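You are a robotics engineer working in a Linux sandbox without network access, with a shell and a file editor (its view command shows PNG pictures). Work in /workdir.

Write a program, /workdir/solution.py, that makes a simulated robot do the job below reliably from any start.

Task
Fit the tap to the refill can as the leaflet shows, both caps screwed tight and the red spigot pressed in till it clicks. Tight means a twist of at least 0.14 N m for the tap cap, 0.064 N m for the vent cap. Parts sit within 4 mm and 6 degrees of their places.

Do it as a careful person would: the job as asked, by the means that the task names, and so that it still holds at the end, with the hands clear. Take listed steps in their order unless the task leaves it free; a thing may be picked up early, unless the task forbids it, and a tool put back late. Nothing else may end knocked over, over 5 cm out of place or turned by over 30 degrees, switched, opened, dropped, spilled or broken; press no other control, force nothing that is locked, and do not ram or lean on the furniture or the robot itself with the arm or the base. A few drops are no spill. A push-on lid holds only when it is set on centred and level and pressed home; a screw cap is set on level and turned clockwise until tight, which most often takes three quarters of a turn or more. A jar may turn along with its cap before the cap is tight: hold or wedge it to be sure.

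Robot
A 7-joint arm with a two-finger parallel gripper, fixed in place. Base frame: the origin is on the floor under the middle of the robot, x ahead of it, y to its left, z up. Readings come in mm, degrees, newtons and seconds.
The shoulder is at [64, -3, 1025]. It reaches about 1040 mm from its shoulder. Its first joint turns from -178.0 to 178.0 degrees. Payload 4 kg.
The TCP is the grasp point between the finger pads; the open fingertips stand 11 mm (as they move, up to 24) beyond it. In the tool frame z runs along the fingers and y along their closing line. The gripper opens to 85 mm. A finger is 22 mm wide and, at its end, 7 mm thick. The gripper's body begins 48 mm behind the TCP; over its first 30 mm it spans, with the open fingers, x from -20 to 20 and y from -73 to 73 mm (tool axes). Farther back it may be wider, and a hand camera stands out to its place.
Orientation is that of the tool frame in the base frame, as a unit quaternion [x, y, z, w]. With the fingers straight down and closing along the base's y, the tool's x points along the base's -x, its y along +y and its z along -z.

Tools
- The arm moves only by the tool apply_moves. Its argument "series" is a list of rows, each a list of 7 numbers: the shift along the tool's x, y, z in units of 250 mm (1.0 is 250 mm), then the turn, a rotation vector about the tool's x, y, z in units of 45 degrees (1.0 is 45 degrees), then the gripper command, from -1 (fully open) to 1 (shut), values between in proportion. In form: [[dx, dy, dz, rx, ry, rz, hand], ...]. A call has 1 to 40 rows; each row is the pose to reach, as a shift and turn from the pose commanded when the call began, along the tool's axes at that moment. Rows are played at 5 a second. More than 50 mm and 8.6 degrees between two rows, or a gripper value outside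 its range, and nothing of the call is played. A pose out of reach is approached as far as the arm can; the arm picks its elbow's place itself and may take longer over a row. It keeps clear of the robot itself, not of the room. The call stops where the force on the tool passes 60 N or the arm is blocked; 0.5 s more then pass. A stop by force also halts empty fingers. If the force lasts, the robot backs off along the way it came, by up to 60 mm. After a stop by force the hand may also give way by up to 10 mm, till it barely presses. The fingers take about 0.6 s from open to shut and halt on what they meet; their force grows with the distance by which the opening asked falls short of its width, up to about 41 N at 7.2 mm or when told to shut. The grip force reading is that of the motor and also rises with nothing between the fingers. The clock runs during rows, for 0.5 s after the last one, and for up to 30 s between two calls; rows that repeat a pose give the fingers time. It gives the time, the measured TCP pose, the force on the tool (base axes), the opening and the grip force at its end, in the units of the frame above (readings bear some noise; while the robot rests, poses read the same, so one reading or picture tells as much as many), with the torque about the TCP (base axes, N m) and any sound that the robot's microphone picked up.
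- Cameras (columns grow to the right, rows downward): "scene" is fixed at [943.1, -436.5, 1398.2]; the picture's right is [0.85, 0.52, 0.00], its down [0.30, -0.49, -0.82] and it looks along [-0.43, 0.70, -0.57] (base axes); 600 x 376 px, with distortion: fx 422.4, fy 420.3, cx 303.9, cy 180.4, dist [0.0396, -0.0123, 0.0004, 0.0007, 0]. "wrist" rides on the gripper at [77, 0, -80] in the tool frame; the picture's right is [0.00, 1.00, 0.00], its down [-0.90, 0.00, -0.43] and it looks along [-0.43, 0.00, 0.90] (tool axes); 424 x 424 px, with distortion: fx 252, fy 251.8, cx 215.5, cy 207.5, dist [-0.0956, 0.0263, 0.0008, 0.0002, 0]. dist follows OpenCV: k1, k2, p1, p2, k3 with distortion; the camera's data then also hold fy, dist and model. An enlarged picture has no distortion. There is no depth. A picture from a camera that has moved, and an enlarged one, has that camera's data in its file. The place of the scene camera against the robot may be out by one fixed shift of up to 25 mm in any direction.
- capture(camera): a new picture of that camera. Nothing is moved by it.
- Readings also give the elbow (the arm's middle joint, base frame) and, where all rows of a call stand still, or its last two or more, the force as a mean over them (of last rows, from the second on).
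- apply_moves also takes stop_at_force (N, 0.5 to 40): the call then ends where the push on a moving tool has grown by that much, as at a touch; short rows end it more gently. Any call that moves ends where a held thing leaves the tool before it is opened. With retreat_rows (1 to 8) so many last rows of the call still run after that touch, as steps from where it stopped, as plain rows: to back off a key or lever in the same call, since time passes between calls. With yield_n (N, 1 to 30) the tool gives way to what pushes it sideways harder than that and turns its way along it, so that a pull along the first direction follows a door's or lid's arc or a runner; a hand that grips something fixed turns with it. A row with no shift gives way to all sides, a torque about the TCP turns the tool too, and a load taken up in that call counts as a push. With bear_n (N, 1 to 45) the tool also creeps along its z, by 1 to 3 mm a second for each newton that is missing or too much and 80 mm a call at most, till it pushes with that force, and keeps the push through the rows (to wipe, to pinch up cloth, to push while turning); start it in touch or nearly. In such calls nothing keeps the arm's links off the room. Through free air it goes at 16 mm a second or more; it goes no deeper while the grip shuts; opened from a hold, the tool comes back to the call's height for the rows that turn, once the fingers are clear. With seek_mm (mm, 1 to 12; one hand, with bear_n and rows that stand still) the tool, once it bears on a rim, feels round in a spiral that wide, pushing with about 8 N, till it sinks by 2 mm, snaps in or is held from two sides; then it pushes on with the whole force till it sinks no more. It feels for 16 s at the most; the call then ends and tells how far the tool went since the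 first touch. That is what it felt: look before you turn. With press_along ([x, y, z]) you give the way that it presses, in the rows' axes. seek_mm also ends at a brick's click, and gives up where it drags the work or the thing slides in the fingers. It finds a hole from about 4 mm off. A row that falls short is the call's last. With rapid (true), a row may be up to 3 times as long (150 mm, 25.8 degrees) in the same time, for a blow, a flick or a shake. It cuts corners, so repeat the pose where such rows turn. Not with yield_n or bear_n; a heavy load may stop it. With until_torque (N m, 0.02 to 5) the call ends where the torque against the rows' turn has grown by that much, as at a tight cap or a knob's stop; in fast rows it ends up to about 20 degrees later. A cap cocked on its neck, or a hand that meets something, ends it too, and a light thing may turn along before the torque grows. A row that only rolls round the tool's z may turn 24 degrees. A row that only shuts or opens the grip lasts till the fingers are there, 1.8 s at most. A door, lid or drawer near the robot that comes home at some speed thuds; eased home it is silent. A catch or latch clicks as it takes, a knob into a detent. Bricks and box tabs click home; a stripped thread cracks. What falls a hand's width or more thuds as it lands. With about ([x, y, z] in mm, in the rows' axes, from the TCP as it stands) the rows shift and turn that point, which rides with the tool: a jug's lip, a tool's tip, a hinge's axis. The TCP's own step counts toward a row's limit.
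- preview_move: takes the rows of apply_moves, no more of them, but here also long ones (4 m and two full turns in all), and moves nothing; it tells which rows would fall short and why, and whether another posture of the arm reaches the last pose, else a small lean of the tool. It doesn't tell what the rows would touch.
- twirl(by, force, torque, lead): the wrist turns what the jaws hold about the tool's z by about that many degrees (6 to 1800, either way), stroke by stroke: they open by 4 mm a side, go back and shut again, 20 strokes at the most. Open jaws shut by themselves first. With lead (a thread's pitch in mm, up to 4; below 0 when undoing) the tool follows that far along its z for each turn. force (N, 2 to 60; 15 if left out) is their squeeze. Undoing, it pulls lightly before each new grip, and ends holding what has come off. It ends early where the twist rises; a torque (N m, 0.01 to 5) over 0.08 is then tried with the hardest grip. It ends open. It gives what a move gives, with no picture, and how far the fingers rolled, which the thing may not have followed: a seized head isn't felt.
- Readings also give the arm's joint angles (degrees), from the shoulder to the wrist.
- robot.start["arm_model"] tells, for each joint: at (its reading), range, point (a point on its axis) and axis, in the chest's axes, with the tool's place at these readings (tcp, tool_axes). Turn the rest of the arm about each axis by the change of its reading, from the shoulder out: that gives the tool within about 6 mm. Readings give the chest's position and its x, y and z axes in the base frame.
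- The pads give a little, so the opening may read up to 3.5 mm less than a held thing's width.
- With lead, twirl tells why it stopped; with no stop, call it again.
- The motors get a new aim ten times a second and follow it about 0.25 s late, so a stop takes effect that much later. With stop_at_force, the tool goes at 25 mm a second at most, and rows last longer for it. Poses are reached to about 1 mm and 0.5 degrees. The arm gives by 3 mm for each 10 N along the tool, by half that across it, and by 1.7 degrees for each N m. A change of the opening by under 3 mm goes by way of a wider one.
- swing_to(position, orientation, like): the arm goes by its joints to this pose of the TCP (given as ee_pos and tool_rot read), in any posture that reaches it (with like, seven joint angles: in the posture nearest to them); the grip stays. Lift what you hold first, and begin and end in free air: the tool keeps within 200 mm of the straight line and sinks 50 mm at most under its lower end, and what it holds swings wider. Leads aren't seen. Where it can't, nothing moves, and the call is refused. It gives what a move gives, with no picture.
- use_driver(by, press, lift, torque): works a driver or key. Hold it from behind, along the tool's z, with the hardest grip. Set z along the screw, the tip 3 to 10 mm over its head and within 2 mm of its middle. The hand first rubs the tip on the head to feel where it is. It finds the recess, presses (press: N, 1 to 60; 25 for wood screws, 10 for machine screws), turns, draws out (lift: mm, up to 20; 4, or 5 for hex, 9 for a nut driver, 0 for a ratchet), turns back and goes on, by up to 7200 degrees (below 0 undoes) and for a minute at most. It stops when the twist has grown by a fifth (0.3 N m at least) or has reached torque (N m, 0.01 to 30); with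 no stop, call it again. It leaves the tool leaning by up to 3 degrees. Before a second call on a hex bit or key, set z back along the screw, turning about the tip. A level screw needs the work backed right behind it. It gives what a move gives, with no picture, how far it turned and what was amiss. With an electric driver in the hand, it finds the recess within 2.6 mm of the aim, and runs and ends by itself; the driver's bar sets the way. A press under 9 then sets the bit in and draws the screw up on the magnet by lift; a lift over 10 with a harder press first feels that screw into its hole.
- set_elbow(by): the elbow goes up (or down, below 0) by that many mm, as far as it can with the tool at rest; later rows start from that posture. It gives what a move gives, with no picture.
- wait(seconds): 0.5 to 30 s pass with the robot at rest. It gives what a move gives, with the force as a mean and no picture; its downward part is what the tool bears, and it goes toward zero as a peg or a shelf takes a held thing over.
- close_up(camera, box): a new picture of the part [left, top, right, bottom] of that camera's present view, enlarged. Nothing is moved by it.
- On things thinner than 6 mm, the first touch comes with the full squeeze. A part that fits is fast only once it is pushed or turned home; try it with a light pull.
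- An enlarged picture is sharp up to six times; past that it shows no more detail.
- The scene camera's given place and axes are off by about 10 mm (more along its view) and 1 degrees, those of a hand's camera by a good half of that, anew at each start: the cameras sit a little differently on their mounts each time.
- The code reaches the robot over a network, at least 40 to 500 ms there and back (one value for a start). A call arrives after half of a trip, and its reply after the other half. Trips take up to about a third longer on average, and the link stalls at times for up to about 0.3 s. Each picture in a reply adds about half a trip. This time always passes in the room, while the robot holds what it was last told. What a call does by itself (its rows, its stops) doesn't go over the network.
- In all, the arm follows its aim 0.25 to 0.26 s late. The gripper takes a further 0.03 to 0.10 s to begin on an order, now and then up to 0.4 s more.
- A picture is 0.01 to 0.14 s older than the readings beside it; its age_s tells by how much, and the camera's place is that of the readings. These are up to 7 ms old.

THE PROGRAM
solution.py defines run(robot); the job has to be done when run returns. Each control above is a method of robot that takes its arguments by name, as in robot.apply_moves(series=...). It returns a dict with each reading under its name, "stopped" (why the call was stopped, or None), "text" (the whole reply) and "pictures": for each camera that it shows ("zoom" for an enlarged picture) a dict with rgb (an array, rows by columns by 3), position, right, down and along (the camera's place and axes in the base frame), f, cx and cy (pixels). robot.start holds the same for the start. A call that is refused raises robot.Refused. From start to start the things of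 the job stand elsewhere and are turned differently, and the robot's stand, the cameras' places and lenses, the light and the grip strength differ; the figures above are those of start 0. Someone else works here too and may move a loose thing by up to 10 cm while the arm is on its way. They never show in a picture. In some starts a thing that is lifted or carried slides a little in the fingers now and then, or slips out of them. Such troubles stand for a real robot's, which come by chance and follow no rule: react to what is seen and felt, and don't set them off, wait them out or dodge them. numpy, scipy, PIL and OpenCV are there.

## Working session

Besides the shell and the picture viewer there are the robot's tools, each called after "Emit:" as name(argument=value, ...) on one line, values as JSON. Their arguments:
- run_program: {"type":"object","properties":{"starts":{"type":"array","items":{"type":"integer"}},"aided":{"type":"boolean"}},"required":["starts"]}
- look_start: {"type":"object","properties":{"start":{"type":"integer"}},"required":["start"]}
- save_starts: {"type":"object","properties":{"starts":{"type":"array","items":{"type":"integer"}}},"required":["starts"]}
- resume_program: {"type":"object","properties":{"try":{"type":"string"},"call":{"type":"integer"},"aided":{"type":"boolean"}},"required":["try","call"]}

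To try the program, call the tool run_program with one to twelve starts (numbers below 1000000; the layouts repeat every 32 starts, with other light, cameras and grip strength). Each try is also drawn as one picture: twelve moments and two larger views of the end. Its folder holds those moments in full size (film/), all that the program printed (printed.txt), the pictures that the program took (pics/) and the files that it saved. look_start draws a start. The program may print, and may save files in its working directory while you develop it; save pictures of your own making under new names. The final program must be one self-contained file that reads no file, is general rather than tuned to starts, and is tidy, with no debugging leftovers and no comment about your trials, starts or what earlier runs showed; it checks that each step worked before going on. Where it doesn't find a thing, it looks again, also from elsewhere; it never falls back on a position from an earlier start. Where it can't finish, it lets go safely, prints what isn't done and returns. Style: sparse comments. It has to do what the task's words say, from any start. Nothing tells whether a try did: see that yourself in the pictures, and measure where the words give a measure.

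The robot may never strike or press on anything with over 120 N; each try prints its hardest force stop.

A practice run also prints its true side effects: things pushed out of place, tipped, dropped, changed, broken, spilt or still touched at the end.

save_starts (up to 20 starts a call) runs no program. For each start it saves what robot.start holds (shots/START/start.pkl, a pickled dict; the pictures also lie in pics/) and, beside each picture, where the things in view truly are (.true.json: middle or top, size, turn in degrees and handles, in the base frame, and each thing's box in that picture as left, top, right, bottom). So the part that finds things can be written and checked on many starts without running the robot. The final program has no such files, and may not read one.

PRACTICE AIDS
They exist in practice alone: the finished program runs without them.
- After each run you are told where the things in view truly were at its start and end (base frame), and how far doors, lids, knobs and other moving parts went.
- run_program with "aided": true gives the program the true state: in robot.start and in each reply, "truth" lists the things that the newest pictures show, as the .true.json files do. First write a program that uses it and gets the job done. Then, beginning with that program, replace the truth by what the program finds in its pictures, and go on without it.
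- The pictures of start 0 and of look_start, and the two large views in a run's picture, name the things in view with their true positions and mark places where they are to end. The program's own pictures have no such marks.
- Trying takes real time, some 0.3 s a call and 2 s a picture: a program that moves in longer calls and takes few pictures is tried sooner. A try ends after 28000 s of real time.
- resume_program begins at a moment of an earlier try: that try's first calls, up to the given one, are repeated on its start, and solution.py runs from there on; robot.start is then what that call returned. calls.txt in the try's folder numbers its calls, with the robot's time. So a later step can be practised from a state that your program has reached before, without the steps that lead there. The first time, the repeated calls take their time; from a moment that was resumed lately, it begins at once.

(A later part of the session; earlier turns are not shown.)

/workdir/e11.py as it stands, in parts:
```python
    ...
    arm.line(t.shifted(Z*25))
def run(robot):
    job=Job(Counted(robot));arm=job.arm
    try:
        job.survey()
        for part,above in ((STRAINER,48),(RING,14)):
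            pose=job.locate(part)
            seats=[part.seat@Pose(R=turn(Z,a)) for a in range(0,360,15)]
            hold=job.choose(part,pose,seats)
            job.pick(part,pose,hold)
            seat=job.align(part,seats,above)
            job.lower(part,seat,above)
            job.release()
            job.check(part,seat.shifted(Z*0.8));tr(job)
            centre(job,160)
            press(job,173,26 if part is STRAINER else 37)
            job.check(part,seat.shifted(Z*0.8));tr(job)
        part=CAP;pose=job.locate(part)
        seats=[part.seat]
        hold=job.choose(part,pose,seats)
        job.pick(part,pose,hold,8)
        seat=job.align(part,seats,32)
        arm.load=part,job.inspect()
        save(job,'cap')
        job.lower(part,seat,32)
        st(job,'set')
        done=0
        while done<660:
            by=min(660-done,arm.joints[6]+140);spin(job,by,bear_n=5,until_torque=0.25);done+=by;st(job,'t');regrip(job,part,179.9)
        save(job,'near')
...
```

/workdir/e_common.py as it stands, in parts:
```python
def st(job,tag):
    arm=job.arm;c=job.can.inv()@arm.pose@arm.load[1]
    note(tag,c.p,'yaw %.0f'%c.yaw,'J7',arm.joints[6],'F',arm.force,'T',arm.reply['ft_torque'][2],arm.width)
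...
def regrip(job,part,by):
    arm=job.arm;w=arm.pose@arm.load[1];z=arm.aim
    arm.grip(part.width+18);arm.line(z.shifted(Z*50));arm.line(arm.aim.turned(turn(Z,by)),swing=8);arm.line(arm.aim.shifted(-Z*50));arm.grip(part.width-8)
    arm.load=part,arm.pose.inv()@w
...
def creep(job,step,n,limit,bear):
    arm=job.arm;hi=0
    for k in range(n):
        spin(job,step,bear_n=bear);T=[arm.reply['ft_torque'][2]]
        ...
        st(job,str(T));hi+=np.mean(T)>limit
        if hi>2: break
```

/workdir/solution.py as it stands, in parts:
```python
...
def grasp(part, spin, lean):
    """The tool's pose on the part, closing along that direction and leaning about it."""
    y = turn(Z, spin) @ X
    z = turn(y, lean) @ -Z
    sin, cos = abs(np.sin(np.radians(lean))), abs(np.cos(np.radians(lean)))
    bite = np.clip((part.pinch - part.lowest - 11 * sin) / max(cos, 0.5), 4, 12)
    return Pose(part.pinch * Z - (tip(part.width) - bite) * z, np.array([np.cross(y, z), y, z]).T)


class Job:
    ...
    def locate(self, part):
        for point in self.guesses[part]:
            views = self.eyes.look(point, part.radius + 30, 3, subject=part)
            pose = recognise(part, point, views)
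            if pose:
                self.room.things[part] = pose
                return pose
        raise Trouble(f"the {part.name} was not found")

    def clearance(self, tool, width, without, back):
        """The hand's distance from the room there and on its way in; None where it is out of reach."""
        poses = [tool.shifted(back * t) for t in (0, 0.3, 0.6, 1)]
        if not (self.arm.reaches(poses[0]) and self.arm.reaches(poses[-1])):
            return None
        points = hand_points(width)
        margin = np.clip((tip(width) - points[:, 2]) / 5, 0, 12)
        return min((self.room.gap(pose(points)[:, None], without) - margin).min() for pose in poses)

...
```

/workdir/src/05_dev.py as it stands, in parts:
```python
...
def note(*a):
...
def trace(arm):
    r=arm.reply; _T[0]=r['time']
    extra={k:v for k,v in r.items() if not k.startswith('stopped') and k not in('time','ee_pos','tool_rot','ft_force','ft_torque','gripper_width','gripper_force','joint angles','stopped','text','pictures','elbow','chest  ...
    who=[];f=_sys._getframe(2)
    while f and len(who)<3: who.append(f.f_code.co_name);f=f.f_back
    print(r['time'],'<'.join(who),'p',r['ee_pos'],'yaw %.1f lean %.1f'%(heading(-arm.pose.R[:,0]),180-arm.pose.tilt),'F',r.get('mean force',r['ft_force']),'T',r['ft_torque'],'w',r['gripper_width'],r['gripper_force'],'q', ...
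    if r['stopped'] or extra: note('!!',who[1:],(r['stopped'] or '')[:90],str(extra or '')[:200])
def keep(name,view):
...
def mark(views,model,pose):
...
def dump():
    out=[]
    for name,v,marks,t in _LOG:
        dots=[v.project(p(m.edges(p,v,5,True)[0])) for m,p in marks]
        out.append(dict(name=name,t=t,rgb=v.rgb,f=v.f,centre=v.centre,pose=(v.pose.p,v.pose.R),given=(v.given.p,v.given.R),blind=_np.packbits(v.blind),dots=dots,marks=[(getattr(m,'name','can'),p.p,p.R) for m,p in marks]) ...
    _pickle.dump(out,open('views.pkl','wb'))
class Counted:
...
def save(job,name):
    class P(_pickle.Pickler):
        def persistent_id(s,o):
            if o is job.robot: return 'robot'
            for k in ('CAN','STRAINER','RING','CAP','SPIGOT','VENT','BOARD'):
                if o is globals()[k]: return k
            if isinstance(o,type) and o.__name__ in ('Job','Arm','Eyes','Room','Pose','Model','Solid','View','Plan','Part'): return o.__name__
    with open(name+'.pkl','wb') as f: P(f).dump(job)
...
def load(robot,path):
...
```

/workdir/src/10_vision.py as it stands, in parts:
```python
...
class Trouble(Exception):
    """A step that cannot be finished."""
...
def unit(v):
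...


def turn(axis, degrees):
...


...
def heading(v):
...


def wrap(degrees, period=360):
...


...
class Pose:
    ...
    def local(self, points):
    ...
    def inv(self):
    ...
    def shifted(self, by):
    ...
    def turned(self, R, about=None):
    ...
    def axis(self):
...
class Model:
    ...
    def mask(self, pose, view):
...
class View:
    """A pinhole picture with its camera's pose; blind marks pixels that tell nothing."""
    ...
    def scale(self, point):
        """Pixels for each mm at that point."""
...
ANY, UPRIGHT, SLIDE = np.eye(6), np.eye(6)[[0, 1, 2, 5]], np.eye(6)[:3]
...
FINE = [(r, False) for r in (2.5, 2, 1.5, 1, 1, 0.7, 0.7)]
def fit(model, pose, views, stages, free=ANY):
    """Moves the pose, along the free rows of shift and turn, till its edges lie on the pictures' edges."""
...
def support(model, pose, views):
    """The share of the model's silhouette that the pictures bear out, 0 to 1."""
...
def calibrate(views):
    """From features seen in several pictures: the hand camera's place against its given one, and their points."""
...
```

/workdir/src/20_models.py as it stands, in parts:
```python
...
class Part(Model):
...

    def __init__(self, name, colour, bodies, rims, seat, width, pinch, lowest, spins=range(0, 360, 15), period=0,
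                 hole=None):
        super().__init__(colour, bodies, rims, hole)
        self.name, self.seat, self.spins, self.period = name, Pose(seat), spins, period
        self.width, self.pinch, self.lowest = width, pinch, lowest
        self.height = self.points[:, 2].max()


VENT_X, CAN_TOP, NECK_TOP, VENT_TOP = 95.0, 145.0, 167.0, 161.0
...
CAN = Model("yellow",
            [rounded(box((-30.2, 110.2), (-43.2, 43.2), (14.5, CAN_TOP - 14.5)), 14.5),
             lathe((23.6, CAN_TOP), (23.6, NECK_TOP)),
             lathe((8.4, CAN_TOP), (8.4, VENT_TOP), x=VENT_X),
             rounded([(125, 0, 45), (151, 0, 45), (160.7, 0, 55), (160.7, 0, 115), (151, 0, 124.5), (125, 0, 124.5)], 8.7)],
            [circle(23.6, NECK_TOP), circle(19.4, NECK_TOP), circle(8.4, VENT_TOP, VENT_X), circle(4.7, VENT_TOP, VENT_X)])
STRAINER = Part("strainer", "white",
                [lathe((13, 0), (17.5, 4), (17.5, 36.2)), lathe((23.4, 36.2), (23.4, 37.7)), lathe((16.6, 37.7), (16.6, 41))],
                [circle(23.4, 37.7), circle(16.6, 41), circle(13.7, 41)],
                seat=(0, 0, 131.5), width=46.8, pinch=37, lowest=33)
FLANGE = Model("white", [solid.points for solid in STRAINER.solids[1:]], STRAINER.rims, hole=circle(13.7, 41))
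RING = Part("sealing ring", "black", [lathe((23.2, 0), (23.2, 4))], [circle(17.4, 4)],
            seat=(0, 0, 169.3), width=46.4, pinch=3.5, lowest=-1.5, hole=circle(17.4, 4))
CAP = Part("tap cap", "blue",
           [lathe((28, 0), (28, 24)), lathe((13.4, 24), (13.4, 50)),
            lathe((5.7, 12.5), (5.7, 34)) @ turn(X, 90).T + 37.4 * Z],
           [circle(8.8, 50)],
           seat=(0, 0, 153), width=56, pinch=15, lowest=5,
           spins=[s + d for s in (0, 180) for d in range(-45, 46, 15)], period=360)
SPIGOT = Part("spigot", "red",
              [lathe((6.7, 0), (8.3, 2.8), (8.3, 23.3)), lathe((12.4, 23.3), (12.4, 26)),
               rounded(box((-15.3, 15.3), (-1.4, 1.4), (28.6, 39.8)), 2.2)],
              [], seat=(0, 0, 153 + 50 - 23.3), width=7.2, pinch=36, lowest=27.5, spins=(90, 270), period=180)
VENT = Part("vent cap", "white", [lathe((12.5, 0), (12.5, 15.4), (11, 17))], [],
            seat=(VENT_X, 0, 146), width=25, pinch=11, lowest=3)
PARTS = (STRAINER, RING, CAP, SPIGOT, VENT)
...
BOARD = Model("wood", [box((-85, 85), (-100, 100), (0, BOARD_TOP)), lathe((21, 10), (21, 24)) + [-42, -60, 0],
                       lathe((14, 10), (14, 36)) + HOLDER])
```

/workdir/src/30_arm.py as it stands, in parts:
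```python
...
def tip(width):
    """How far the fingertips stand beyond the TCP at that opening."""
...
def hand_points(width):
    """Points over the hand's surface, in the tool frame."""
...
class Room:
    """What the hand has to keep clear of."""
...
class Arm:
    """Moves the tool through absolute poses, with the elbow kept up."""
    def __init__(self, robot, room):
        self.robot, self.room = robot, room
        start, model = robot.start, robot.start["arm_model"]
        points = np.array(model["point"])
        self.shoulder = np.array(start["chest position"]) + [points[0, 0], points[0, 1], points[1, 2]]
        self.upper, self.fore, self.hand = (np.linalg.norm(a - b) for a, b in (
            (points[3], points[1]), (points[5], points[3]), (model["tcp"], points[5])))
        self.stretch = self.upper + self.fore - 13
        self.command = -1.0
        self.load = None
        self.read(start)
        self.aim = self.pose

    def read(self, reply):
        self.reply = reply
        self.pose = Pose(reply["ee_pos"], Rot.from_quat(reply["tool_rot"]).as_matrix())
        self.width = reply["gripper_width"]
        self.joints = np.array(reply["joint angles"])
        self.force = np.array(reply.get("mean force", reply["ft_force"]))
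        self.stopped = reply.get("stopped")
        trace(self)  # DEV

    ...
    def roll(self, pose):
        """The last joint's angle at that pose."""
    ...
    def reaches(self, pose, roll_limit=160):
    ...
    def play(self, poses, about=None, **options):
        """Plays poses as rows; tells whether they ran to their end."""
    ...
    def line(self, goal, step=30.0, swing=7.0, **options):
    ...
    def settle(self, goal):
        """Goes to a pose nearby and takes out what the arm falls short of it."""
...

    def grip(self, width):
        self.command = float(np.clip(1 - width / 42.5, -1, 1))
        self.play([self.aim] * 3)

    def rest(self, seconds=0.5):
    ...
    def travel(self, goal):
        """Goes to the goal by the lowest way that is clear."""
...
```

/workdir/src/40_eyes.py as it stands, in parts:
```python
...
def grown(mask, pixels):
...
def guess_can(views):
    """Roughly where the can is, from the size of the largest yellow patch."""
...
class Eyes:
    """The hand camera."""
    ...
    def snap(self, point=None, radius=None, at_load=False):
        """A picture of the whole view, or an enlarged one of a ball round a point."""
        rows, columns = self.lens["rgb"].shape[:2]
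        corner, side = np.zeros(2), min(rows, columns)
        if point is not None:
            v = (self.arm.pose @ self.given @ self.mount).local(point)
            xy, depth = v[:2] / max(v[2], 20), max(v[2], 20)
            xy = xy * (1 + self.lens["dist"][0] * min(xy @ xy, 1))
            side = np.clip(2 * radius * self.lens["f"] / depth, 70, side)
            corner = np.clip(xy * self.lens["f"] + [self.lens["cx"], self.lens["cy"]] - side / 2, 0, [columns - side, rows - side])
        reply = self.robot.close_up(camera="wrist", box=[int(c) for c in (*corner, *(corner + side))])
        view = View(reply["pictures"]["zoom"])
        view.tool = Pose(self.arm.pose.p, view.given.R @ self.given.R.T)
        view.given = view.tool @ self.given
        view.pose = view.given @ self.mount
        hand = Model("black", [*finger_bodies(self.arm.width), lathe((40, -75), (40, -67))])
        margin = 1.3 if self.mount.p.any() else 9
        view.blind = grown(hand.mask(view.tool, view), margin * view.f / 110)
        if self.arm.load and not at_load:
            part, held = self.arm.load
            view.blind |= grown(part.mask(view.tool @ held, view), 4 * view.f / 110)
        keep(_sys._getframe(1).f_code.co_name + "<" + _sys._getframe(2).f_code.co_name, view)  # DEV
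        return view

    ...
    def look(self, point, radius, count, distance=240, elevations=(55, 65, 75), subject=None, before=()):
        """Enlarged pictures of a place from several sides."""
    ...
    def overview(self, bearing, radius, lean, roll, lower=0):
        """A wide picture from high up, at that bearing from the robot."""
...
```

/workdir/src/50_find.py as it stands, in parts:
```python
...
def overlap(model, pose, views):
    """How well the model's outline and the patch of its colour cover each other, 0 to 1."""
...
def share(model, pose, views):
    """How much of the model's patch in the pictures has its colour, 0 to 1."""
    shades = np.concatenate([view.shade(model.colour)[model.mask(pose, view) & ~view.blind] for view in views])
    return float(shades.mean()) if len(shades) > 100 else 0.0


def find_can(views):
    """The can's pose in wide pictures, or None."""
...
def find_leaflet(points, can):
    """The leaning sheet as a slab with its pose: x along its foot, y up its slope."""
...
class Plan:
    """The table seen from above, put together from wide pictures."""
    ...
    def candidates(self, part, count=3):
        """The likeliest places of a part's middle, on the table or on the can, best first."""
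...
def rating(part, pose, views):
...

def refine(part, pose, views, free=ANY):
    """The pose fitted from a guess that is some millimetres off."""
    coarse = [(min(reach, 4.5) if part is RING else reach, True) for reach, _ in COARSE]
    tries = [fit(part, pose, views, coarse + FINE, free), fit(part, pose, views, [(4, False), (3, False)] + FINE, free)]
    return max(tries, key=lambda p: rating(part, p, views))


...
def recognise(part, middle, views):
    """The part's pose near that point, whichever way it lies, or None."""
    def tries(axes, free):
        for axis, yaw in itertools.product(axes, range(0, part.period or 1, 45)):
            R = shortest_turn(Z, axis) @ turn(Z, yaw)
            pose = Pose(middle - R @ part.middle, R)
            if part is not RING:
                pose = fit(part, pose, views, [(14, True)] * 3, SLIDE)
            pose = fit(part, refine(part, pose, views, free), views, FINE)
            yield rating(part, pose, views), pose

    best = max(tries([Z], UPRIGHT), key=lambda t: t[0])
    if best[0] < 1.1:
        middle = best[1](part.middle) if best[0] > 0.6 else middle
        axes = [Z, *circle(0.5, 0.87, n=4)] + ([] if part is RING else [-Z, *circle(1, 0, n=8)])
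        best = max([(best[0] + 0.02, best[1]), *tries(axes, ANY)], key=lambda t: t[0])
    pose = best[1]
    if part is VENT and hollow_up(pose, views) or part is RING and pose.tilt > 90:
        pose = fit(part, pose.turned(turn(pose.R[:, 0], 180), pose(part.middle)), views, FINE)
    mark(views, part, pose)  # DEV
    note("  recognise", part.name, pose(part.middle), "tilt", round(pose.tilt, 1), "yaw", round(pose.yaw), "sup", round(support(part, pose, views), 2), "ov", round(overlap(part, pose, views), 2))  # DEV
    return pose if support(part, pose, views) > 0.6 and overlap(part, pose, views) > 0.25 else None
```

View /workdir/v/m.png

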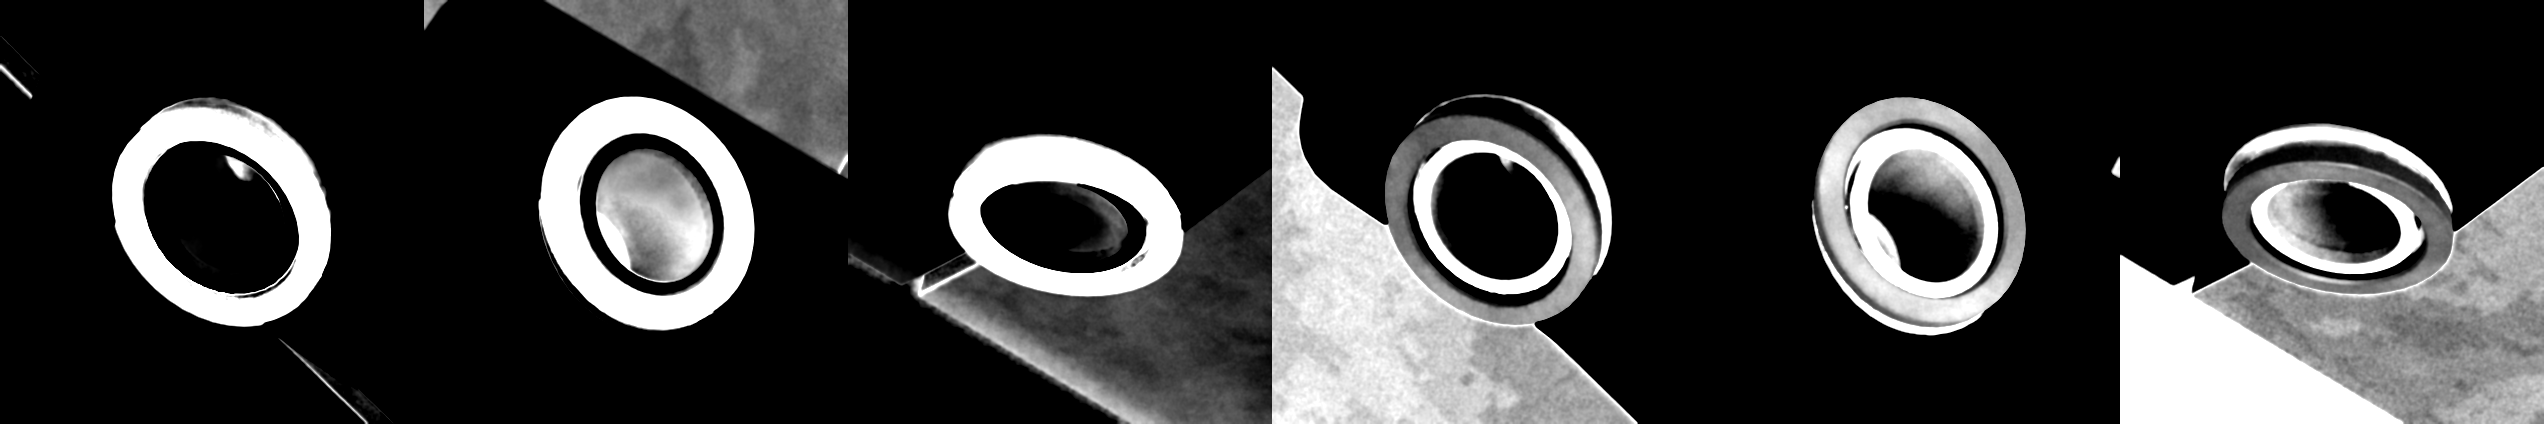

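```bash
cd /workdir && python3 - <<'E'
p='src/20_models.py';s=open(p).read()
s=s.replace("seat=(0, 0, 169.3)","seat=(0, 0, 170.2)")
open(p,'w').write(s)
p='src/50_find.py';s=open(p).read()
s=s.replace('''def refine(part''','''def shows(model, pose, views):
    return bool(views) and support(model, pose, views) > 0.45 and share(model, pose, views) > 0.4


def refine(part''')
s=s.replace('''    return pose if support(part, pose, views) > 0.6 and overlap(part, pose, views) > 0.25 else None''','''    return pose if shows(part, pose, views) and rating(part, pose, views) > 0.85 else None''')
s=s.replace('''round(overlap(part, pose, views), 2))  # DEV''','''round(overlap(part, pose, views), 2), "sh", round(share(part, pose, views), 2))  # DEV''')
open(p,'w').write(s)
p='src/30_arm.py';s=open(p).read()
s=s.replace('''        self.stopped = reply.get("stopped")
''','''        self.torque = np.array(reply["ft_torque"])
        self.stopped = reply.get("stopped")
        self.heard += str(reply.get("heard", ""))
''').replace("        self.load = None\n","        self.load = None\n        self.heard = \"\"\n")
s=s.replace('''    def grip(self, width):
        self.command = float(np.clip(1 - width / 42.5, -1, 1))
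        self.play([self.aim] * 3)
''','''    def preset(self, width):
        """Sets the opening that the fingers take during the next move."""
        self.command = float(np.clip(1 - width / 42.5, -1, 1))

    def grip(self, width):
        self.preset(width)
        self.play([self.aim] * 3)

    def holds(self):
        return self.reply["gripper_force"] > 3 and self.width > 2.5
''')
open(p,'w').write(s)
E
cat > src/60_job.py <<'E'


# ---------------------------------------------------------------- finding and handling the parts

def grasp(part, spin, lean):
    """The tool's pose on the part, closing along that direction and leaning about it."""
    y = turn(Z, spin) @ X
    z = turn(y, lean) @ -Z
    sin, cos = abs(np.sin(np.radians(lean))), abs(np.cos(np.radians(lean)))
    bite = np.clip((part.pinch - part.lowest - 11 * sin) / max(cos, 0.5), 4, 12)
    return Pose(part.pinch * Z - (tip(part.width) - bite) * z, np.array([np.cross(y, z), y, z]).T)


def spun(pose, yaws=range(0, 360, 15)):
    return [pose @ Pose(R=turn(Z, yaw)) for yaw in yaws]


class Bench:
    """Keeps track of the things on the table, and carries parts."""
    LEANS = (0, 7, 14, 21, 28, 36, 45, 54, 63)
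    SWEEP = [(-55, 520, (0.1, 0), -80, 0), (-35, 470, (0.35, 0.35), -60, 50), (-15, 520, (0.1, 0), -10, 0),
             (5, 480, (0.2, -0.4), 40, 40), (30, 500, (0.05, 0), 90, 0), (0, 430, (0.55, 0), 130, 60),
             (-30, 540, (0, -0.1), 100, 20)]
    ON_TABLE = UPRIGHT[[0, 1, 3]]

    def __init__(self, robot):
        self.robot, self.room = robot, Room()
        self.arm = Arm(robot, self.room)
        self.eyes = Eyes(robot, self.arm, self.room)
        self.guesses, self.fitted = {}, {}

    @property
    def can(self):
        return self.room.things[CAN]

    def set_can(self, pose):
        self.room.things[CAN] = pose
        self.room.things.update({part: pose @ place for part, place in self.fitted.items()})

    def set_fitted(self, part, pose):
        self.fitted[part] = self.can.inv() @ pose
        self.room.things[part] = pose

    def sweep(self, bearing):
        return [self.eyes.overview(bearing + aside, *rest) for aside, *rest in self.SWEEP]

    def survey(self):
        rough = guess_can([View(self.robot.start["pictures"]["scene"])])
        views = self.sweep(heading(rough - self.arm.shoulder))
        self.eyes.mount, points = calibrate(views)
        for view in views:
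            view.pose = view.given @ self.eyes.mount
        self.set_can(find_can(views))
        self.room.table = self.can.p[2]
        leaflet = find_leaflet(points, self.can)
        if leaflet:
            self.room.things[leaflet[0]] = leaflet[1]
        plan = Plan(views, self.room)
        board = plan.board()
        if board:
            self.room.things[BOARD] = board
        for part in PARTS:
            self.expect(part, plan.candidates(part))
        self.measure_can()

    def expect(self, part, points):
        self.guesses[part] = points
        if points:
            self.room.things[part] = Pose([*points[0][:2], max(self.room.table + 5, points[0][2] - 36)])

    def bare(self, views, but=None):
        """Blinds the pictures where fitted parts hide the can."""
        for view, part in itertools.product(views, self.fitted):
            if part is not but:
                view.blind |= grown(part.mask(self.room.things[part], view), 2 * view.scale(self.can.p + CAN_TOP * Z))
        return views

    def measure_can(self):
        for attempt in range(4):
            if attempt:
                self.set_can(find_can(self.views_round(self.can((40, 0, 100)))) or self.can)
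            views = self.bare(self.eyes.look(self.can((40, 0, 140)), 125, 3, distance=300, subject=CAN))
            can = fit(CAN, self.can, views, [(6, False), (4, False), (3, False)] + FINE, UPRIGHT)
            mark(views, CAN, can)  # DEV
            note("can", can.p, round(can.yaw, 2), "sup", [round(support(CAN, can, [v]), 2) for v in views])  # DEV
            if views and min(support(CAN, can, [view]) for view in views) > 0.55:
                self.set_can(can)
                self.room.table = can.p[2]
                return
        raise Trouble("the can was not found")

    def views_round(self, point):
        return self.eyes.look(point, None, 3, distance=400, elevations=(60, 70, 80), subject=CAN)

    def locate(self, part):
        """The part's pose; it is looked for ever wider where it is not at its last place."""
        last = self.guesses[part][0] if self.guesses[part] else self.can.p
        bearing = heading(self.can.p - self.arm.shoulder)
        for wide in (None, lambda: self.views_round(last), lambda: self.sweep(bearing),
                     lambda: self.sweep(bearing - 25), lambda: self.sweep(bearing + 35)):
            if wide:
                self.expect(part, Plan(wide(), self.room).candidates(part))
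            for point in self.guesses[part]:
                views = self.eyes.look(point, part.radius + 30, 3, subject=part)
                pose = recognise(part, point, views)
                if pose:
                    self.room.things[part], self.guesses[part] = pose, [pose(part.middle)]
                    return pose
        raise Trouble(f"the {part.name} was not found")

    def clearance(self, tool, width, without, back):
        """The hand's distance from the room there and on its way in; None where it is out of reach."""
        poses = [tool.shifted(back * t) for t in (0, 0.3, 0.6, 1)]
        if not (self.arm.reaches(poses[0]) and self.arm.reaches(poses[-1])):
            return None
        points = hand_points(width)
        margin = np.clip((tip(width) - points[:, 2]) / 5, 0, 12)
        return min((self.room.gap(pose(points)[:, None], without) - margin).min() for pose in poses)

    def grasps(self, part, pose):
        """The clear grasps of the part as it lies, best first."""
        options = []
        for lean, spin, side in itertools.product(self.LEANS, part.spins, (1, -1)):
            hold = grasp(part, spin, lean * side)
            tool = pose @ hold
            if (lean or side > 0) and tool.axis[2] < -0.3:
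                gap = self.clearance(tool, part.width + 14, [part], -tool.axis * 50)
                if gap is not None and gap > -1:
                    cost = lean / 7 + max(0, 6 - gap) ** 2 / 8 + abs(self.arm.roll(tool) - self.arm.joints[6]) / 200
                    options.append((cost, len(options), hold))
        return [hold for _, _, hold in sorted(options)]

    def seat_cost(self, part, hold, seat):
        tool = self.can @ seat @ hold
        gap = self.clearance(tool, part.width + 14, [CAN, part, *(set(self.fitted) if part is not VENT else ())], Z * 50)
        if gap is None or gap < 2:
            return np.inf
        return max(0, 20 - gap) / 5 + abs(self.arm.roll(tool) - self.arm.joints[6]) / 200

    def pick(self, part, pose, hold):
        """Takes the part up; tells whether that worked."""
        arm, tool = self.arm, pose @ hold
        back = -tool.axis * (part.height - part.lowest + 14)
        note("pick", part.name, "lean", round(180 - hold.tilt), "tool lean", round(180 - tool.tilt), "roll", round(arm.roll(tool)))  # DEV
        arm.preset(part.width + 14)
        if not arm.travel(tool.shifted(back)):
            return False
        arm.settle(tool.shifted(back))
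        view = self.eyes.snap(pose(part.middle), part.radius + 14)
        seen = fit(part, pose, [view], FINE, SLIDE[:2])
        mark([view], part, seen)  # DEV
        note("  hover", seen.p - pose.p, round(support(part, seen, [view]), 2), round(share(part, seen, [view]), 2))  # DEV
        if not shows(part, seen, [view]) or np.linalg.norm(seen.p - pose.p) > 2.5:
            return False
        if arm.line(tool, step=8, stop_at_force=5) or np.linalg.norm(arm.pose.p - tool.p) < 2.5:
            arm.grip(part.width - part.squeeze)
            note("  gripped", arm.width, arm.reply["gripper_force"], arm.force)  # DEV
            if arm.holds() and abs(arm.width - part.width) < 5:
                arm.load = part, arm.pose.inv() @ pose
                self.fitted.pop(part, None)
                del self.room.things[part]
                arm.line(arm.aim.shifted(Z * 30), step=10)
                return True
            arm.grip(part.width + 14)
        arm.line(tool.shifted(back), step=15)
        return False

    def inspect(self):
        """Measures how the part sits in the fingers; tells whether it is still there."""
        arm = self.arm
        part, held = arm.load
        if not arm.holds():
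            return False
        view = self.eyes.snap(arm.pose(held(part.middle)), part.radius + 14, at_load=True)
        before = view.tool @ held
        pose = fit(part, before, [view], FINE)
        if support(part, pose, [view]) < 0.75:
            starts = [before.turned(turn(view.tool.R[:, 1], swing), before(part.pinch * Z)).shifted(view.tool.axis * slide)
                      for swing in (0, -12, 12, -25, 25) for slide in (0, 4, 8)]
            tries = [pose] + [refine(part, start, [view]) for start in starts]
            pose = max(tries, key=lambda p: support(part, p, [view]) + share(part, p, [view]))
        shift, sight = pose(part.middle) - before(part.middle), unit(pose(part.middle) - view.pose.p)
        if np.linalg.norm(shift) < 3:
            pose = pose.shifted(-sight * 0.5 * (shift @ view.tool.axis) / (sight @ view.tool.axis))
        now = view.tool.inv() @ pose
        mark([view], part, pose)  # DEV
        note("  in hand", now(part.pinch * Z) - held(part.pinch * Z), Rot.from_matrix(now.R @ held.R.T).as_rotvec(degrees=True), round(support(part, pose, [view]), 2), round(share(part, pose, [view]), 2), arm.width)  # DEV
        if shows(part, pose, [view]):
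            arm.load = part, now
        return True

    def sight_can(self, part):
        """Corrects the place of what is to take the part, from where the hand is; tells whether it is there."""
        model, carrier = {RING: (FLANGE, STRAINER), SPIGOT: (CAP, CAP)}.get(part, (CAN, CAN))
        pose = self.room.things[carrier]
        view = self.eyes.snap() if model is CAN else self.eyes.snap(pose(model.middle), model.radius + 15)
        if model is CAN:
            self.bare([view])
        seen = fit(model, pose, [view], [(3, False)] + FINE, self.ON_TABLE if model is CAN else SLIDE[:2])
        mark([view], model, seen)  # DEV
        note("  target", seen.p - pose.p, round(seen.yaw - pose.yaw, 2), round(support(model, seen, [view]), 2), round(share(model, seen, [view]), 2))  # DEV
        if not shows(model, seen, [view]) or np.linalg.norm(seen.p - pose.p) > 4:
            return False
        self.set_can(seen @ pose.inv() @ self.can)
        return True

    def hover(self, part, seats, heights, cost):
        """Brings the held part over its seat, lined up by sight; gives that seat, or None."""
        arm, heights, measured = self.arm, list(heights), False
        seat = None
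        for _ in range(10):
            hold = arm.load[1].inv()
            if seat is None or cost(part, hold, seat) == np.inf:
                seat = min(seats, key=lambda s: cost(part, hold, s))
                if cost(part, hold, seat) == np.inf:
                    return None
            goal = (self.can @ seat @ hold).shifted(Z * heights[0])
            if np.linalg.norm(goal.p - arm.aim.p) > 25 or np.trace(goal.R @ arm.aim.R.T) < 2.9:
                arm.travel(goal)
            if not arm.holds():
                return None
            arm.settle(goal)
            if not self.inspect():
                return None
            if not self.sight_can(part) and not measured:
                self.measure_can()
                measured, seat = True, None
                continue
            error = (self.can @ seat).inv() @ arm.pose @ arm.load[1]
            if np.linalg.norm(error.p[:2]) < 1.6 and error.tilt < 2.5:
                if len(heights) == 1:
                    return seat
                heights.pop(0)
        return None

    def lower(self, seat, force=4):
        """Lets the held part down till it touches; gives how far it is then above the seat."""
        arm = self.arm
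        goal = Pose(self.can(seat.p) - arm.aim.R @ arm.load[1].p, arm.aim.R)
        arm.line(Pose([*goal.p[:2], arm.aim.p[2] - 2], goal.R))
        arm.line(goal.shifted(-3 * Z), step=2.5, stop_at_force=force)
        place = seat.inv() @ self.can.inv() @ arm.pose @ arm.load[1]
        note("  lowered", place.p, round(place.tilt, 1), arm.force)  # DEV
        return place.p[2]

    def release(self, rise=30):
        arm = self.arm
        part, held = arm.load
        self.room.things[part] = pose = arm.pose @ held
        self.guesses[part] = [pose(part.middle)]
        arm.grip(part.width + 14)
        arm.load = None
        arm.line(arm.aim.shifted(Z * rise), step=15)

    def put_down(self):
        raise Trouble("put down")

    def fetch(self, part, seats, heights, cost=None):
        """Finds the part and brings it over one of its seats, which it gives."""
        arm, cost = self.arm, cost or self.seat_cost
        for _ in range(8):
            pose = self.locate(part)
            hold = next((h for h in self.grasps(part, pose) if any(cost(part, h, s) < np.inf for s in seats)), None)
            if hold is None:
                raise Trouble("no grasp")
            if self.pick(part, pose, hold):
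                seat = self.inspect() and self.hover(part, seats, heights, cost)
                if seat:
                    return seat
                if arm.holds():
                    self.put_down()
                else:
                    self.guesses[part], arm.load = [], None
        raise Trouble(f"the {part.name} could not be brought to the can")

    def examine(self, part, pose, model=None):
        """The pose of a part on the can, measured from three sides, or None where it isn't there."""
        model = model or part
        views = self.eyes.look(pose(model.middle), model.radius + 14, 3, distance=210, elevations=(45, 55, 65), subject=part)
        tries = [fit(model, pose, views, stages + FINE) for stages in ([], [(4, True), (3, True), (2, True)])]
        pose = max(tries, key=lambda p: support(model, p, views) + share(model, p, views))
        mark(views, model, pose)  # DEV
        note("examine", part.name, self.can.local(pose.p), "tilt", round(pose.tilt, 1), "yaw", round(wrap(pose.yaw - self.can.yaw), 1), round(support(model, pose, views), 2), round(share(model, pose, views), 2))  # DEV
        if not shows(model, pose, views):
            return None
        self.set_fitted(part, pose)
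        return self.fitted[part]
E
python3 - <<'E'
p='/workdir/src/20_models.py';s=open(p).read()
s=s.replace("seat, width, pinch, lowest, spins=range(0, 360, 15), period=0,\n                 hole=None):","seat, width, pinch, lowest, squeeze=8,\n                 spins=range(0, 360, 15), period=0, hole=None):")
s=s.replace("self.width, self.pinch, self.lowest = width, pinch, lowest","self.width, self.pinch, self.lowest, self.squeeze = width, pinch, lowest, squeeze")
s=s.replace("lowest=33)","lowest=33, squeeze=5)").replace("lowest=-1.5,","lowest=-1.5, squeeze=5,")
open(p,'w').write(s)
p='/workdir/src/40_eyes.py';s=open(p).read()
s=s.replace("        if point is not None:\n","        if radius:\n")
open(p,'w').write(s)
p='/workdir/src/05_dev.py';s=open(p).read()
s=s.replace("'VENT','BOARD')","'VENT','BOARD','FLANGE')").replace("('Job','Arm'","('Job','Bench','Arm'").replace("getattr(m,'name','can')","getattr(m,'name','can' if m is CAN else 'flange')")
s=s.replace("if r['stopped'] or extra: note","if r['stopped'] and 'as much as was asked' not in r['stopped'] or extra: note")
open(p,'w').write(s)
s=open('/workdir/e_common.py').read()
open('/workdir/e12.py','w').write(s+'''
def run(robot):
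    job=Bench(Counted(robot));arm=job.arm
    try:
        job.survey()
        seat=job.fetch(STRAINER,spun(STRAINER.seat),[46]);job.lower(seat);job.release()
        p=job.examine(STRAINER,job.can@STRAINER.seat,FLANGE)
        seat=job.fetch(RING,spun(RING.seat.shifted([*p.p[:2],0])),[12]);job.lower(seat);job.release()
        job.examine(RING,job.can@seat)
        part=CAP
        seat=job.fetch(CAP,spun(CAP.seat,[30]),[30]);save(job,'cap');job.lower(seat)
        st(job,'set')
        done=0
        while done<660:
            by=min(660-done,arm.joints[6]+140);spin(job,by,bear_n=5,until_torque=0.25);done+=by;st(job,'t');regrip(job,part,179.9)
        save(job,'near')
        creep(job,5,26,0.33,12)
        job.release(60)
        job.examine(part,job.room.things[CAP])
    finally: dump()
''')
E
./build.sh e12.py
```

```text
(no output)
```

Emit:
run_program(starts=[9,12,13])

```text
start 9: the program ran to its end; ended at 361 s after 195 calls; force stops 0; side effects: none; picture: runs/016_start9/film.png
truly, at the start (base frame, mm): refill can middle [392.0, 498.0, 823.0], turned -32.0 degrees; strainer cup middle [712.0, 146.0, 761.0], turned 73.0 degrees; sealing ring middle [532.0, 238.0, 764.0], turned -45.0 degrees; tap cap middle [529.0, 389.0, 765.0], turned -64.0 degrees; tap spigot middle [636.0, 334.0, 771.0], turned 4.0 degrees; vent cap middle [493.0, 186.0, 748.0], turned -129.0 degrees
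truly, at the end (base frame, mm): refill can middle [388.0, 489.0, 823.0], turned -43.0 degrees; tap cap middle [338.0, 531.0, 918.0], turned -42.0 degrees; tap spigot middle [636.0, 334.0, 771.0], turned 4.0 degrees; vent cap middle [493.0, 186.0, 748.0], turned -129.0 degrees; soap bar middle [-4.0, 675.0, 751.0], turned -41.0 degrees; sample flask middle [63.0, 736.0, 750.0], turned -48.0 degrees

start 12: the program ran to its end; ended at 332 s after 194 calls; force stops 0; side effects: none; picture: runs/016_start12/film.png
truly, at the start (base frame, mm): refill can middle [322.0, 441.0, 823.0], turned 165.0 degrees; strainer cup middle [413.0, 265.0, 761.0], turned 89.0 degrees; sealing ring middle [550.0, 137.0, 764.0], turned -40.0 degrees; tap cap middle [512.0, 319.0, 765.0], turned 66.0 degrees; tap spigot middle [482.0, 113.0, 761.0], turned -70.0 degrees; vent cap middle [638.0, 288.0, 753.0], turned 100.0 degrees; tap parts board middle [621.0, 157.0, 758.0], turned -40.0 degrees
truly, at the end (base frame, mm): refill can middle [329.0, 456.0, 823.0], turned 152.0 degrees; tap cap middle [388.0, 428.0, 918.0], turned 152.0 degrees; tap spigot middle [482.0, 113.0, 761.0], turned -70.0 degrees; tap parts board middle [621.0, 157.0, 758.0], turned -40.0 degrees; tap leaflet middle [758.0, 364.0, 873.0], turned -45.0 degrees

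start 13: the program crashed; ended at 259 s after 125 calls; force stops 0; side effects: ct tap is still touched; picture: runs/016_start13/film.png
truly, at the start (base frame, mm): refill can middle [361.0, 342.0, 823.0], turned 17.0 degrees; strainer cup middle [418.0, 190.0, 761.0], turned -153.0 degrees; sealing ring middle [518.0, 114.0, 764.0], turned -53.0 degrees; tap cap middle [649.0, 186.0, 775.0], turned -147.0 degrees; tap spigot middle [633.0, 22.0, 761.0], turned 30.0 degrees; vent cap middle [472.0, 242.0, 748.0], turned 25.0 degrees; tap leaflet middle [708.0, 340.0, 873.0], turned -45.0 degrees
truly, at the end (base frame, mm): refill can middle [365.0, 339.0, 823.0], turned 20.0 degrees; strainer cup middle [306.0, 316.0, 892.0], turned -124.0 degrees; tap cap middle [307.0, 314.0, 936.0], turned 55.0 degrees; tap spigot middle [633.0, 22.0, 761.0], turned 30.0 degrees; vent cap middle [472.0, 242.0, 748.0], turned 25.0 degrees; tap parts board middle [591.0, 117.0, 758.0], turned -53.0 degrees; tap leaflet middle [708.0, 340.0, 873.0], turned -45.0 degrees
Traceback (most recent call last):
  File "solution.py", line 1334, in run
    by=min(660-done,arm.joints[6]+140);spin(job,by,bear_n=5,until_torque=0.25);done+=by;st(job,'t');regrip(job,part,179.9)
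                                       ~~~~^^^^^^^^^^^^^^^^^^^^^^^^^^^^^^^^^^^
  File "solution.py", line 1311, in spin
    arm=job.arm;n=int(np.ceil(by/15));arm.play([arm.aim.turned(turn(Z,-by*k/n)) for k in [*range(1,n+1),n]],**o)
                                      ~~~~~~~~^^^^^^^^^^^^^^^^^^^^^^^^^^^^^^^^^^^^^^^^^^^^^^^^^^^^^^^^^^^^^^^^^^
  File "solution.py", line 572, in play
    self.read(self.robot.apply_moves(series=np.array(rows).tolist(), **options))
              ~~~~~~~~~~~~~~~~~~~~~~^^^^^^^^^^^^^^^^^^^^^^^^^^^^^^^^^^^^^^^^^^^
  File "solution.py", line 28, in f
    s.n+=1; return getattr(s._r,k)(**a)
                   ~~~~~~~~~~~~~~~^^^^^
Refused: row 1 steps farther than a row can; nothing moved
```

```bash
cd /workdir && for d in runs/016*; do echo == $d; grep -v "travel\|candidate\|CAL\|board\|leaflet" $d/notes.txt | cut -c1-200 | sed 's/ F \[.*\] T/ T/; s/J7.*//' | awk '/^\[[0-9]+\] \[/{gsub(/[][,]/,"");printf "%s:%.2f ",$9,($2+$3+$4)/3;next}{print}' | grep -v "hover\|gripped\|pick\| t "; done
```

```text
== runs/016_start12
[30] can [384.66 423.64 740.01] 164.8 overlap 0.95
[63] can [384.55 423.51 739.85] 164.7 sup [0.96, 0.93, 0.85]
[76]   recognise strainer [412.71 265.21 760.74] tilt 0.6 yaw -1 sup 0.95 ov 0.92 sh 0.95
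[87]   in hand [-0.13 -0.17 -0.02] [ 0.61 -0.09  0.19] 0.94 0.95 46.0
[93]   in hand [ 0.11  0.01 -0.09] [-0.01  0.13 -0.55] 0.98 0.8 46.0
[93]   target [1.25 0.43 0.  ] 0.08 0.99 0.95
[98]   lowered [-0.47 -0.13  2.6 ] 0.3 [-0.6 -0.9  0. ]
[110] examine strainer [  0.38   0.18 131.39] tilt 0.6 yaw 1.8 0.98 0.97
[123]   recognise sealing ring [549.91 137.72 763.78] tilt 1.0 yaw -2 sup 0.98 ov 0.7 sh 0.98
[135]   in hand [ 0.03 -0.32  0.5 ] [ 1.82 -1.53  0.97] 0.73 0.95 46.6
[140]   in hand [-0.13  0.02  0.16] [0.09 0.17 1.96] 0.89 0.98 46.6
[140]   target [-0.24  0.38  0.  ] 0.0 1.0 0.92
[144]   lowered [ 0.02 -0.41 -0.53] 0.4 [-0.5  0.8  0.3]
[157] examine sealing ring [ -0.09   0.26 170.39] tilt 5.0 yaw -135.6 0.92 0.96
[177]   recognise tap cap [508.7  320.31 764.8 ] tilt 0.5 yaw 66 sup 0.64 ov 0.97 sh 0.98
[196]   in hand [ 0.25  0.21 -0.27] [-0.02 -0.72  1.58] 0.96 0.79 55.8
[203]   in hand [ 0.41 -0.01 -0.12] [-0.04  0.35 -0.74] 0.93 0.94 55.8
[203]   target [-0.3  -0.58  0.  ] 0.05 0.97 0.92
[203] SAVED cap call 100
[207]   lowered [ 0.57  0.43 10.25] 0.2 [0.1 0.1 0.8]
[207] set [  0.28   0.66 163.25] yaw 31 
[269] SAVED near call 126
86:0.02 81:0.00 75:0.01 71:-0.01 66:0.07 61:0.09 56:0.04 51:0.10 46:0.14 41:0.23 36:0.21 31:0.18 26:0.16 21:0.16 16:0.13 11:0.18 6:0.35 2:0.29 -4:0.41 -8:0.64 [332] examine tap cap [ -0.33  -1.17 152.83] tilt 0.3 yaw -12.7 0.78 0.88
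== runs/016_start13
[35] can [298.79 323.57 739.32] 16.6 overlap 0.8
[75] can [298.63 323.78 739.15] 16.77 sup [0.93, 0.66, 0.96]
[88]   recognise strainer [418.65 189.83 759.77] tilt 0.2 yaw 5 sup 0.95 ov 0.89 sh 0.89
[101]   in hand [-0.98  0.75  0.18] [ 0.   -0.17 -3.89] 0.83 0.86 45.4
[109]   in hand [ 0.51  0.01 -0.31] [-0.33  0.76  2.46] 0.93 0.58 44.4
[109]   target [-0.49  0.46  0.  ] -0.41 0.76 0.82
[114]   lowered [ 1.08 -0.94  4.56] 0.8 [0.5 0.2 0.4]
[131] examine strainer [  1.09  -0.5  131.6 ] tilt 0.1 yaw 1.0 1.0 0.95
[151]   recognise sealing ring [518.57 114.27 763.45] tilt 0.9 yaw 2 sup 0.97 ov 0.81 sh 0.96
[162]   in hand [-0.38  0.31  0.3 ] [-1.25 -0.85  1.26] 0.82 0.93 46.8
[168]   in hand [-0.15 -0.01  0.13] [-0.1   0.3   2.02] 1.0 0.97 46.8
[168]   target [ 0.38 -0.09  0.  ] 0.0 1.0 0.82
[172]   lowered [-0.22  0.53 -1.43] 0.2 [-0.3  0.3  0.6]
[187] examine sealing ring [  1.24  -0.52 169.6 ] tilt 0.8 yaw 28.4 1.0 0.95
[205]   recognise tap cap [651.73 183.38 774.47] tilt 0.3 yaw -148 sup 0.75 ov 0.8 sh 0.81
[222]   in hand [ 0.12  0.7  -0.24] [-1.51 -1.23  0.37] 0.95 0.84 57.0
[237]   in hand [ 4.65 -0.43 -5.73] [  5.71 -25.46  -5.64] 1.0 0.67 54.4
[237]   target [1.71 1.17 0.  ] -1.65 0.31 0.79
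[250] can [303.97 316.4  739.46] 20.01 sup [0.8, 0.65, 0.86]
[256]   in hand [-0.68  0.11  0.57] [ 0.35  0.15 -1.19] 0.98 0.77 54.4
[256]   target [-0.2  -0.02  0.  ] 0.4 0.91 0.9
[256] SAVED cap call 122
[259]   lowered [-0.02  0.   21.8 ] 0.4 [-0.8  0.3  0.9]
[259] set [ -0.02  -0.01 174.8 ] yaw 31 
== runs/016_start9
[34] can [336.46 532.29 740.09] -32.3 overlap 0.85
[72] can [336.69 532.47 739.54] -32.28 sup [0.73, 0.78, 0.92]
[84]   recognise strainer [712.22 146.39 760.42] tilt 0.3 yaw 4 sup 0.98 ov 0.97 sh 0.98
[93]   in hand [-0.4   0.23  0.38] [-0.36 -0.42  1.86] 0.79 0.89 46.6
[100]   in hand [ 0.71 -0.12 -0.52] [-0.29  0.7   1.15] 0.96 0.65 46.6
[100]   target [0.27 0.87 0.  ] 0.09 0.9 0.88
[106]   lowered [ 0.06 -0.25  1.51] 0.7 [-0.3  0.1  1.7]
[124] examine strainer [  0.55  -0.03 131.28] tilt 0.3 yaw 2.8 1.0 0.97
[142]   recognise sealing ring [532.34 238.37 763.24] tilt 0.6 yaw 0 sup 0.88 ov 0.77 sh 0.97
[154]   in hand [-0.41 -0.03 -0.48] [ 4.68 -1.39 -0.32] 1.0 0.96 46.5
[161]   in hand [ 0.16  0.01 -0.28] [ 0.1   0.59 -1.85] 1.0 0.97 46.5
[161]   target [ 0.43 -0.59  0.  ] 0.0 1.0 0.88
[165]   lowered [0.   0.49 0.72] 0.8 [0.3 0.2 1. ]
[179] examine sealing ring [  0.63   0.43 169.01] tilt 0.4 yaw 75.7 1.0 0.95
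[200]   recognise tap cap [532.82 390.66 764.3 ] tilt 0.3 yaw -63 sup 0.77 ov 0.89 sh 0.9
[219]   in hand [ 0.01  1.49 -0.22] [-0.05 -0.43  1.91] 0.92 0.77 54.8
[225]   in hand [ 0.2   0.02 -0.06] [-0.04  0.19  1.19] 0.9 0.74 54.8
[225]   target [ 0.11 -0.04  0.  ] -0.08 0.82 0.9
[225] SAVED cap call 98
[228]   lowered [ 0.2   0.04 10.05] 0.4 [-0.1 -0.8  1.3]
[228] set [  0.16   0.14 163.05] yaw 29 
[292] SAVED near call 124
85:0.01 80:-0.02 75:0.00 70:0.00 65:-0.01 60:-0.00 55:-0.04 50:0.00 45:0.01 40:0.01 35:0.01 30:-0.02 25:0.09 20:0.12 15:0.16 10:0.18 5:0.17 -0:0.18 -4:0.40 -9:0.43 -15:0.54 [361] examine tap cap [  1.54   3.11 152.8 ] tilt 0.6 yaw -9.3 0.76 0.76
```

```bash
cd /workdir
awk '$1>220 && $1<240' runs/016_start13/trace.txt | cut -c1-190; grep -A3 "^\[222" runs/016_start13/notes.txt; python3 vm.py 16:13 'inspect|sight' 5 280 215 300
```

```text
220.3 play<grip<pick p [651.3, 182.6, 774.9] yaw 152.3 lean 0.3 F [-0.09, -0.13, 0.22] T [0.0, -0.01, 0.0] w 57.0 35.5 q [10, 59, -17, 64, 16, 59, -55]  
221.6 play<line<pick p [650.9, 183.4, 804.4] yaw 152.3 lean 0.3 F [-0.8, -0.1, -0.5] T [0.0, 0.01, 0.01] w 57.0 35.0 q [10, 56, -17, 63, 16, 62, -54]  
229.7 play<travel<hover p [298.0, 325.2, 948.1] yaw -13.6 lean 2.0 F [0.08, 0.42, -0.9] T [-0.01, 0.02, 0.0] w 57.0 35.2 q [10, 38, -71, 100, 37, 72, 76]  
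233.8 raise_elbow<travel<hover p [297.2, 324.6, 947.4] yaw -13.1 lean 2.2 F [-4.4, 0.7, 1.2] T [0.01, 0.14, -0.02] w 54.4 21.0 q [54, 20, 1, 101, -2, 61, 115]  
234.7 play<line<settle p [297.3, 324.7, 947.3] yaw -13.1 lean 2.3 F [-4.17, -0.06, 0.7] T [-0.01, 0.19, 0.0] w 54.4 21.1 q [54, 20, 1, 101, -2, 61, 115]  
235.5 play<line<settle p [297.5, 324.7, 947.6] yaw -13.1 lean 2.4 F [-5.5, 0.3, 1.1] T [0.03, 0.22, -0.01] w 54.4 20.8 q [54, 20, 1, 101, -2, 61, 115]  
236.4 play<line<settle p [297.7, 324.8, 947.0] yaw -13.1 lean 2.4 F [-5.6, 0.2, 0.8] T [0.04, 0.22, -0.03] w 54.4 21.2 q [54, 20, 1, 101, -2, 61, 115]  
237.2 play<line<settle p [298.4, 324.2, 947.3] yaw -13.1 lean 2.4 F [-5.3, 0.2, 0.8] T [-0.01, 0.22, -0.01] w 54.4 21.3 q [54, 20, 1, 101, -2, 61, 116]  
[222]   in hand [ 0.12  0.7  -0.24] [-1.51 -1.23  0.37] 0.95 0.84 57.0
[222] travel 32 2.0 [298.97 324.52 947.32] 114
[237]   in hand [ 4.65 -0.43 -5.73] [  5.71 -25.46  -5.64] 1.0 0.67 54.4
[237]   target [1.71 1.17 0.  ] -1.65 0.31 0.79
[237] travel 6 21.1 [ 387.76  369.11 1086.78] 110
```

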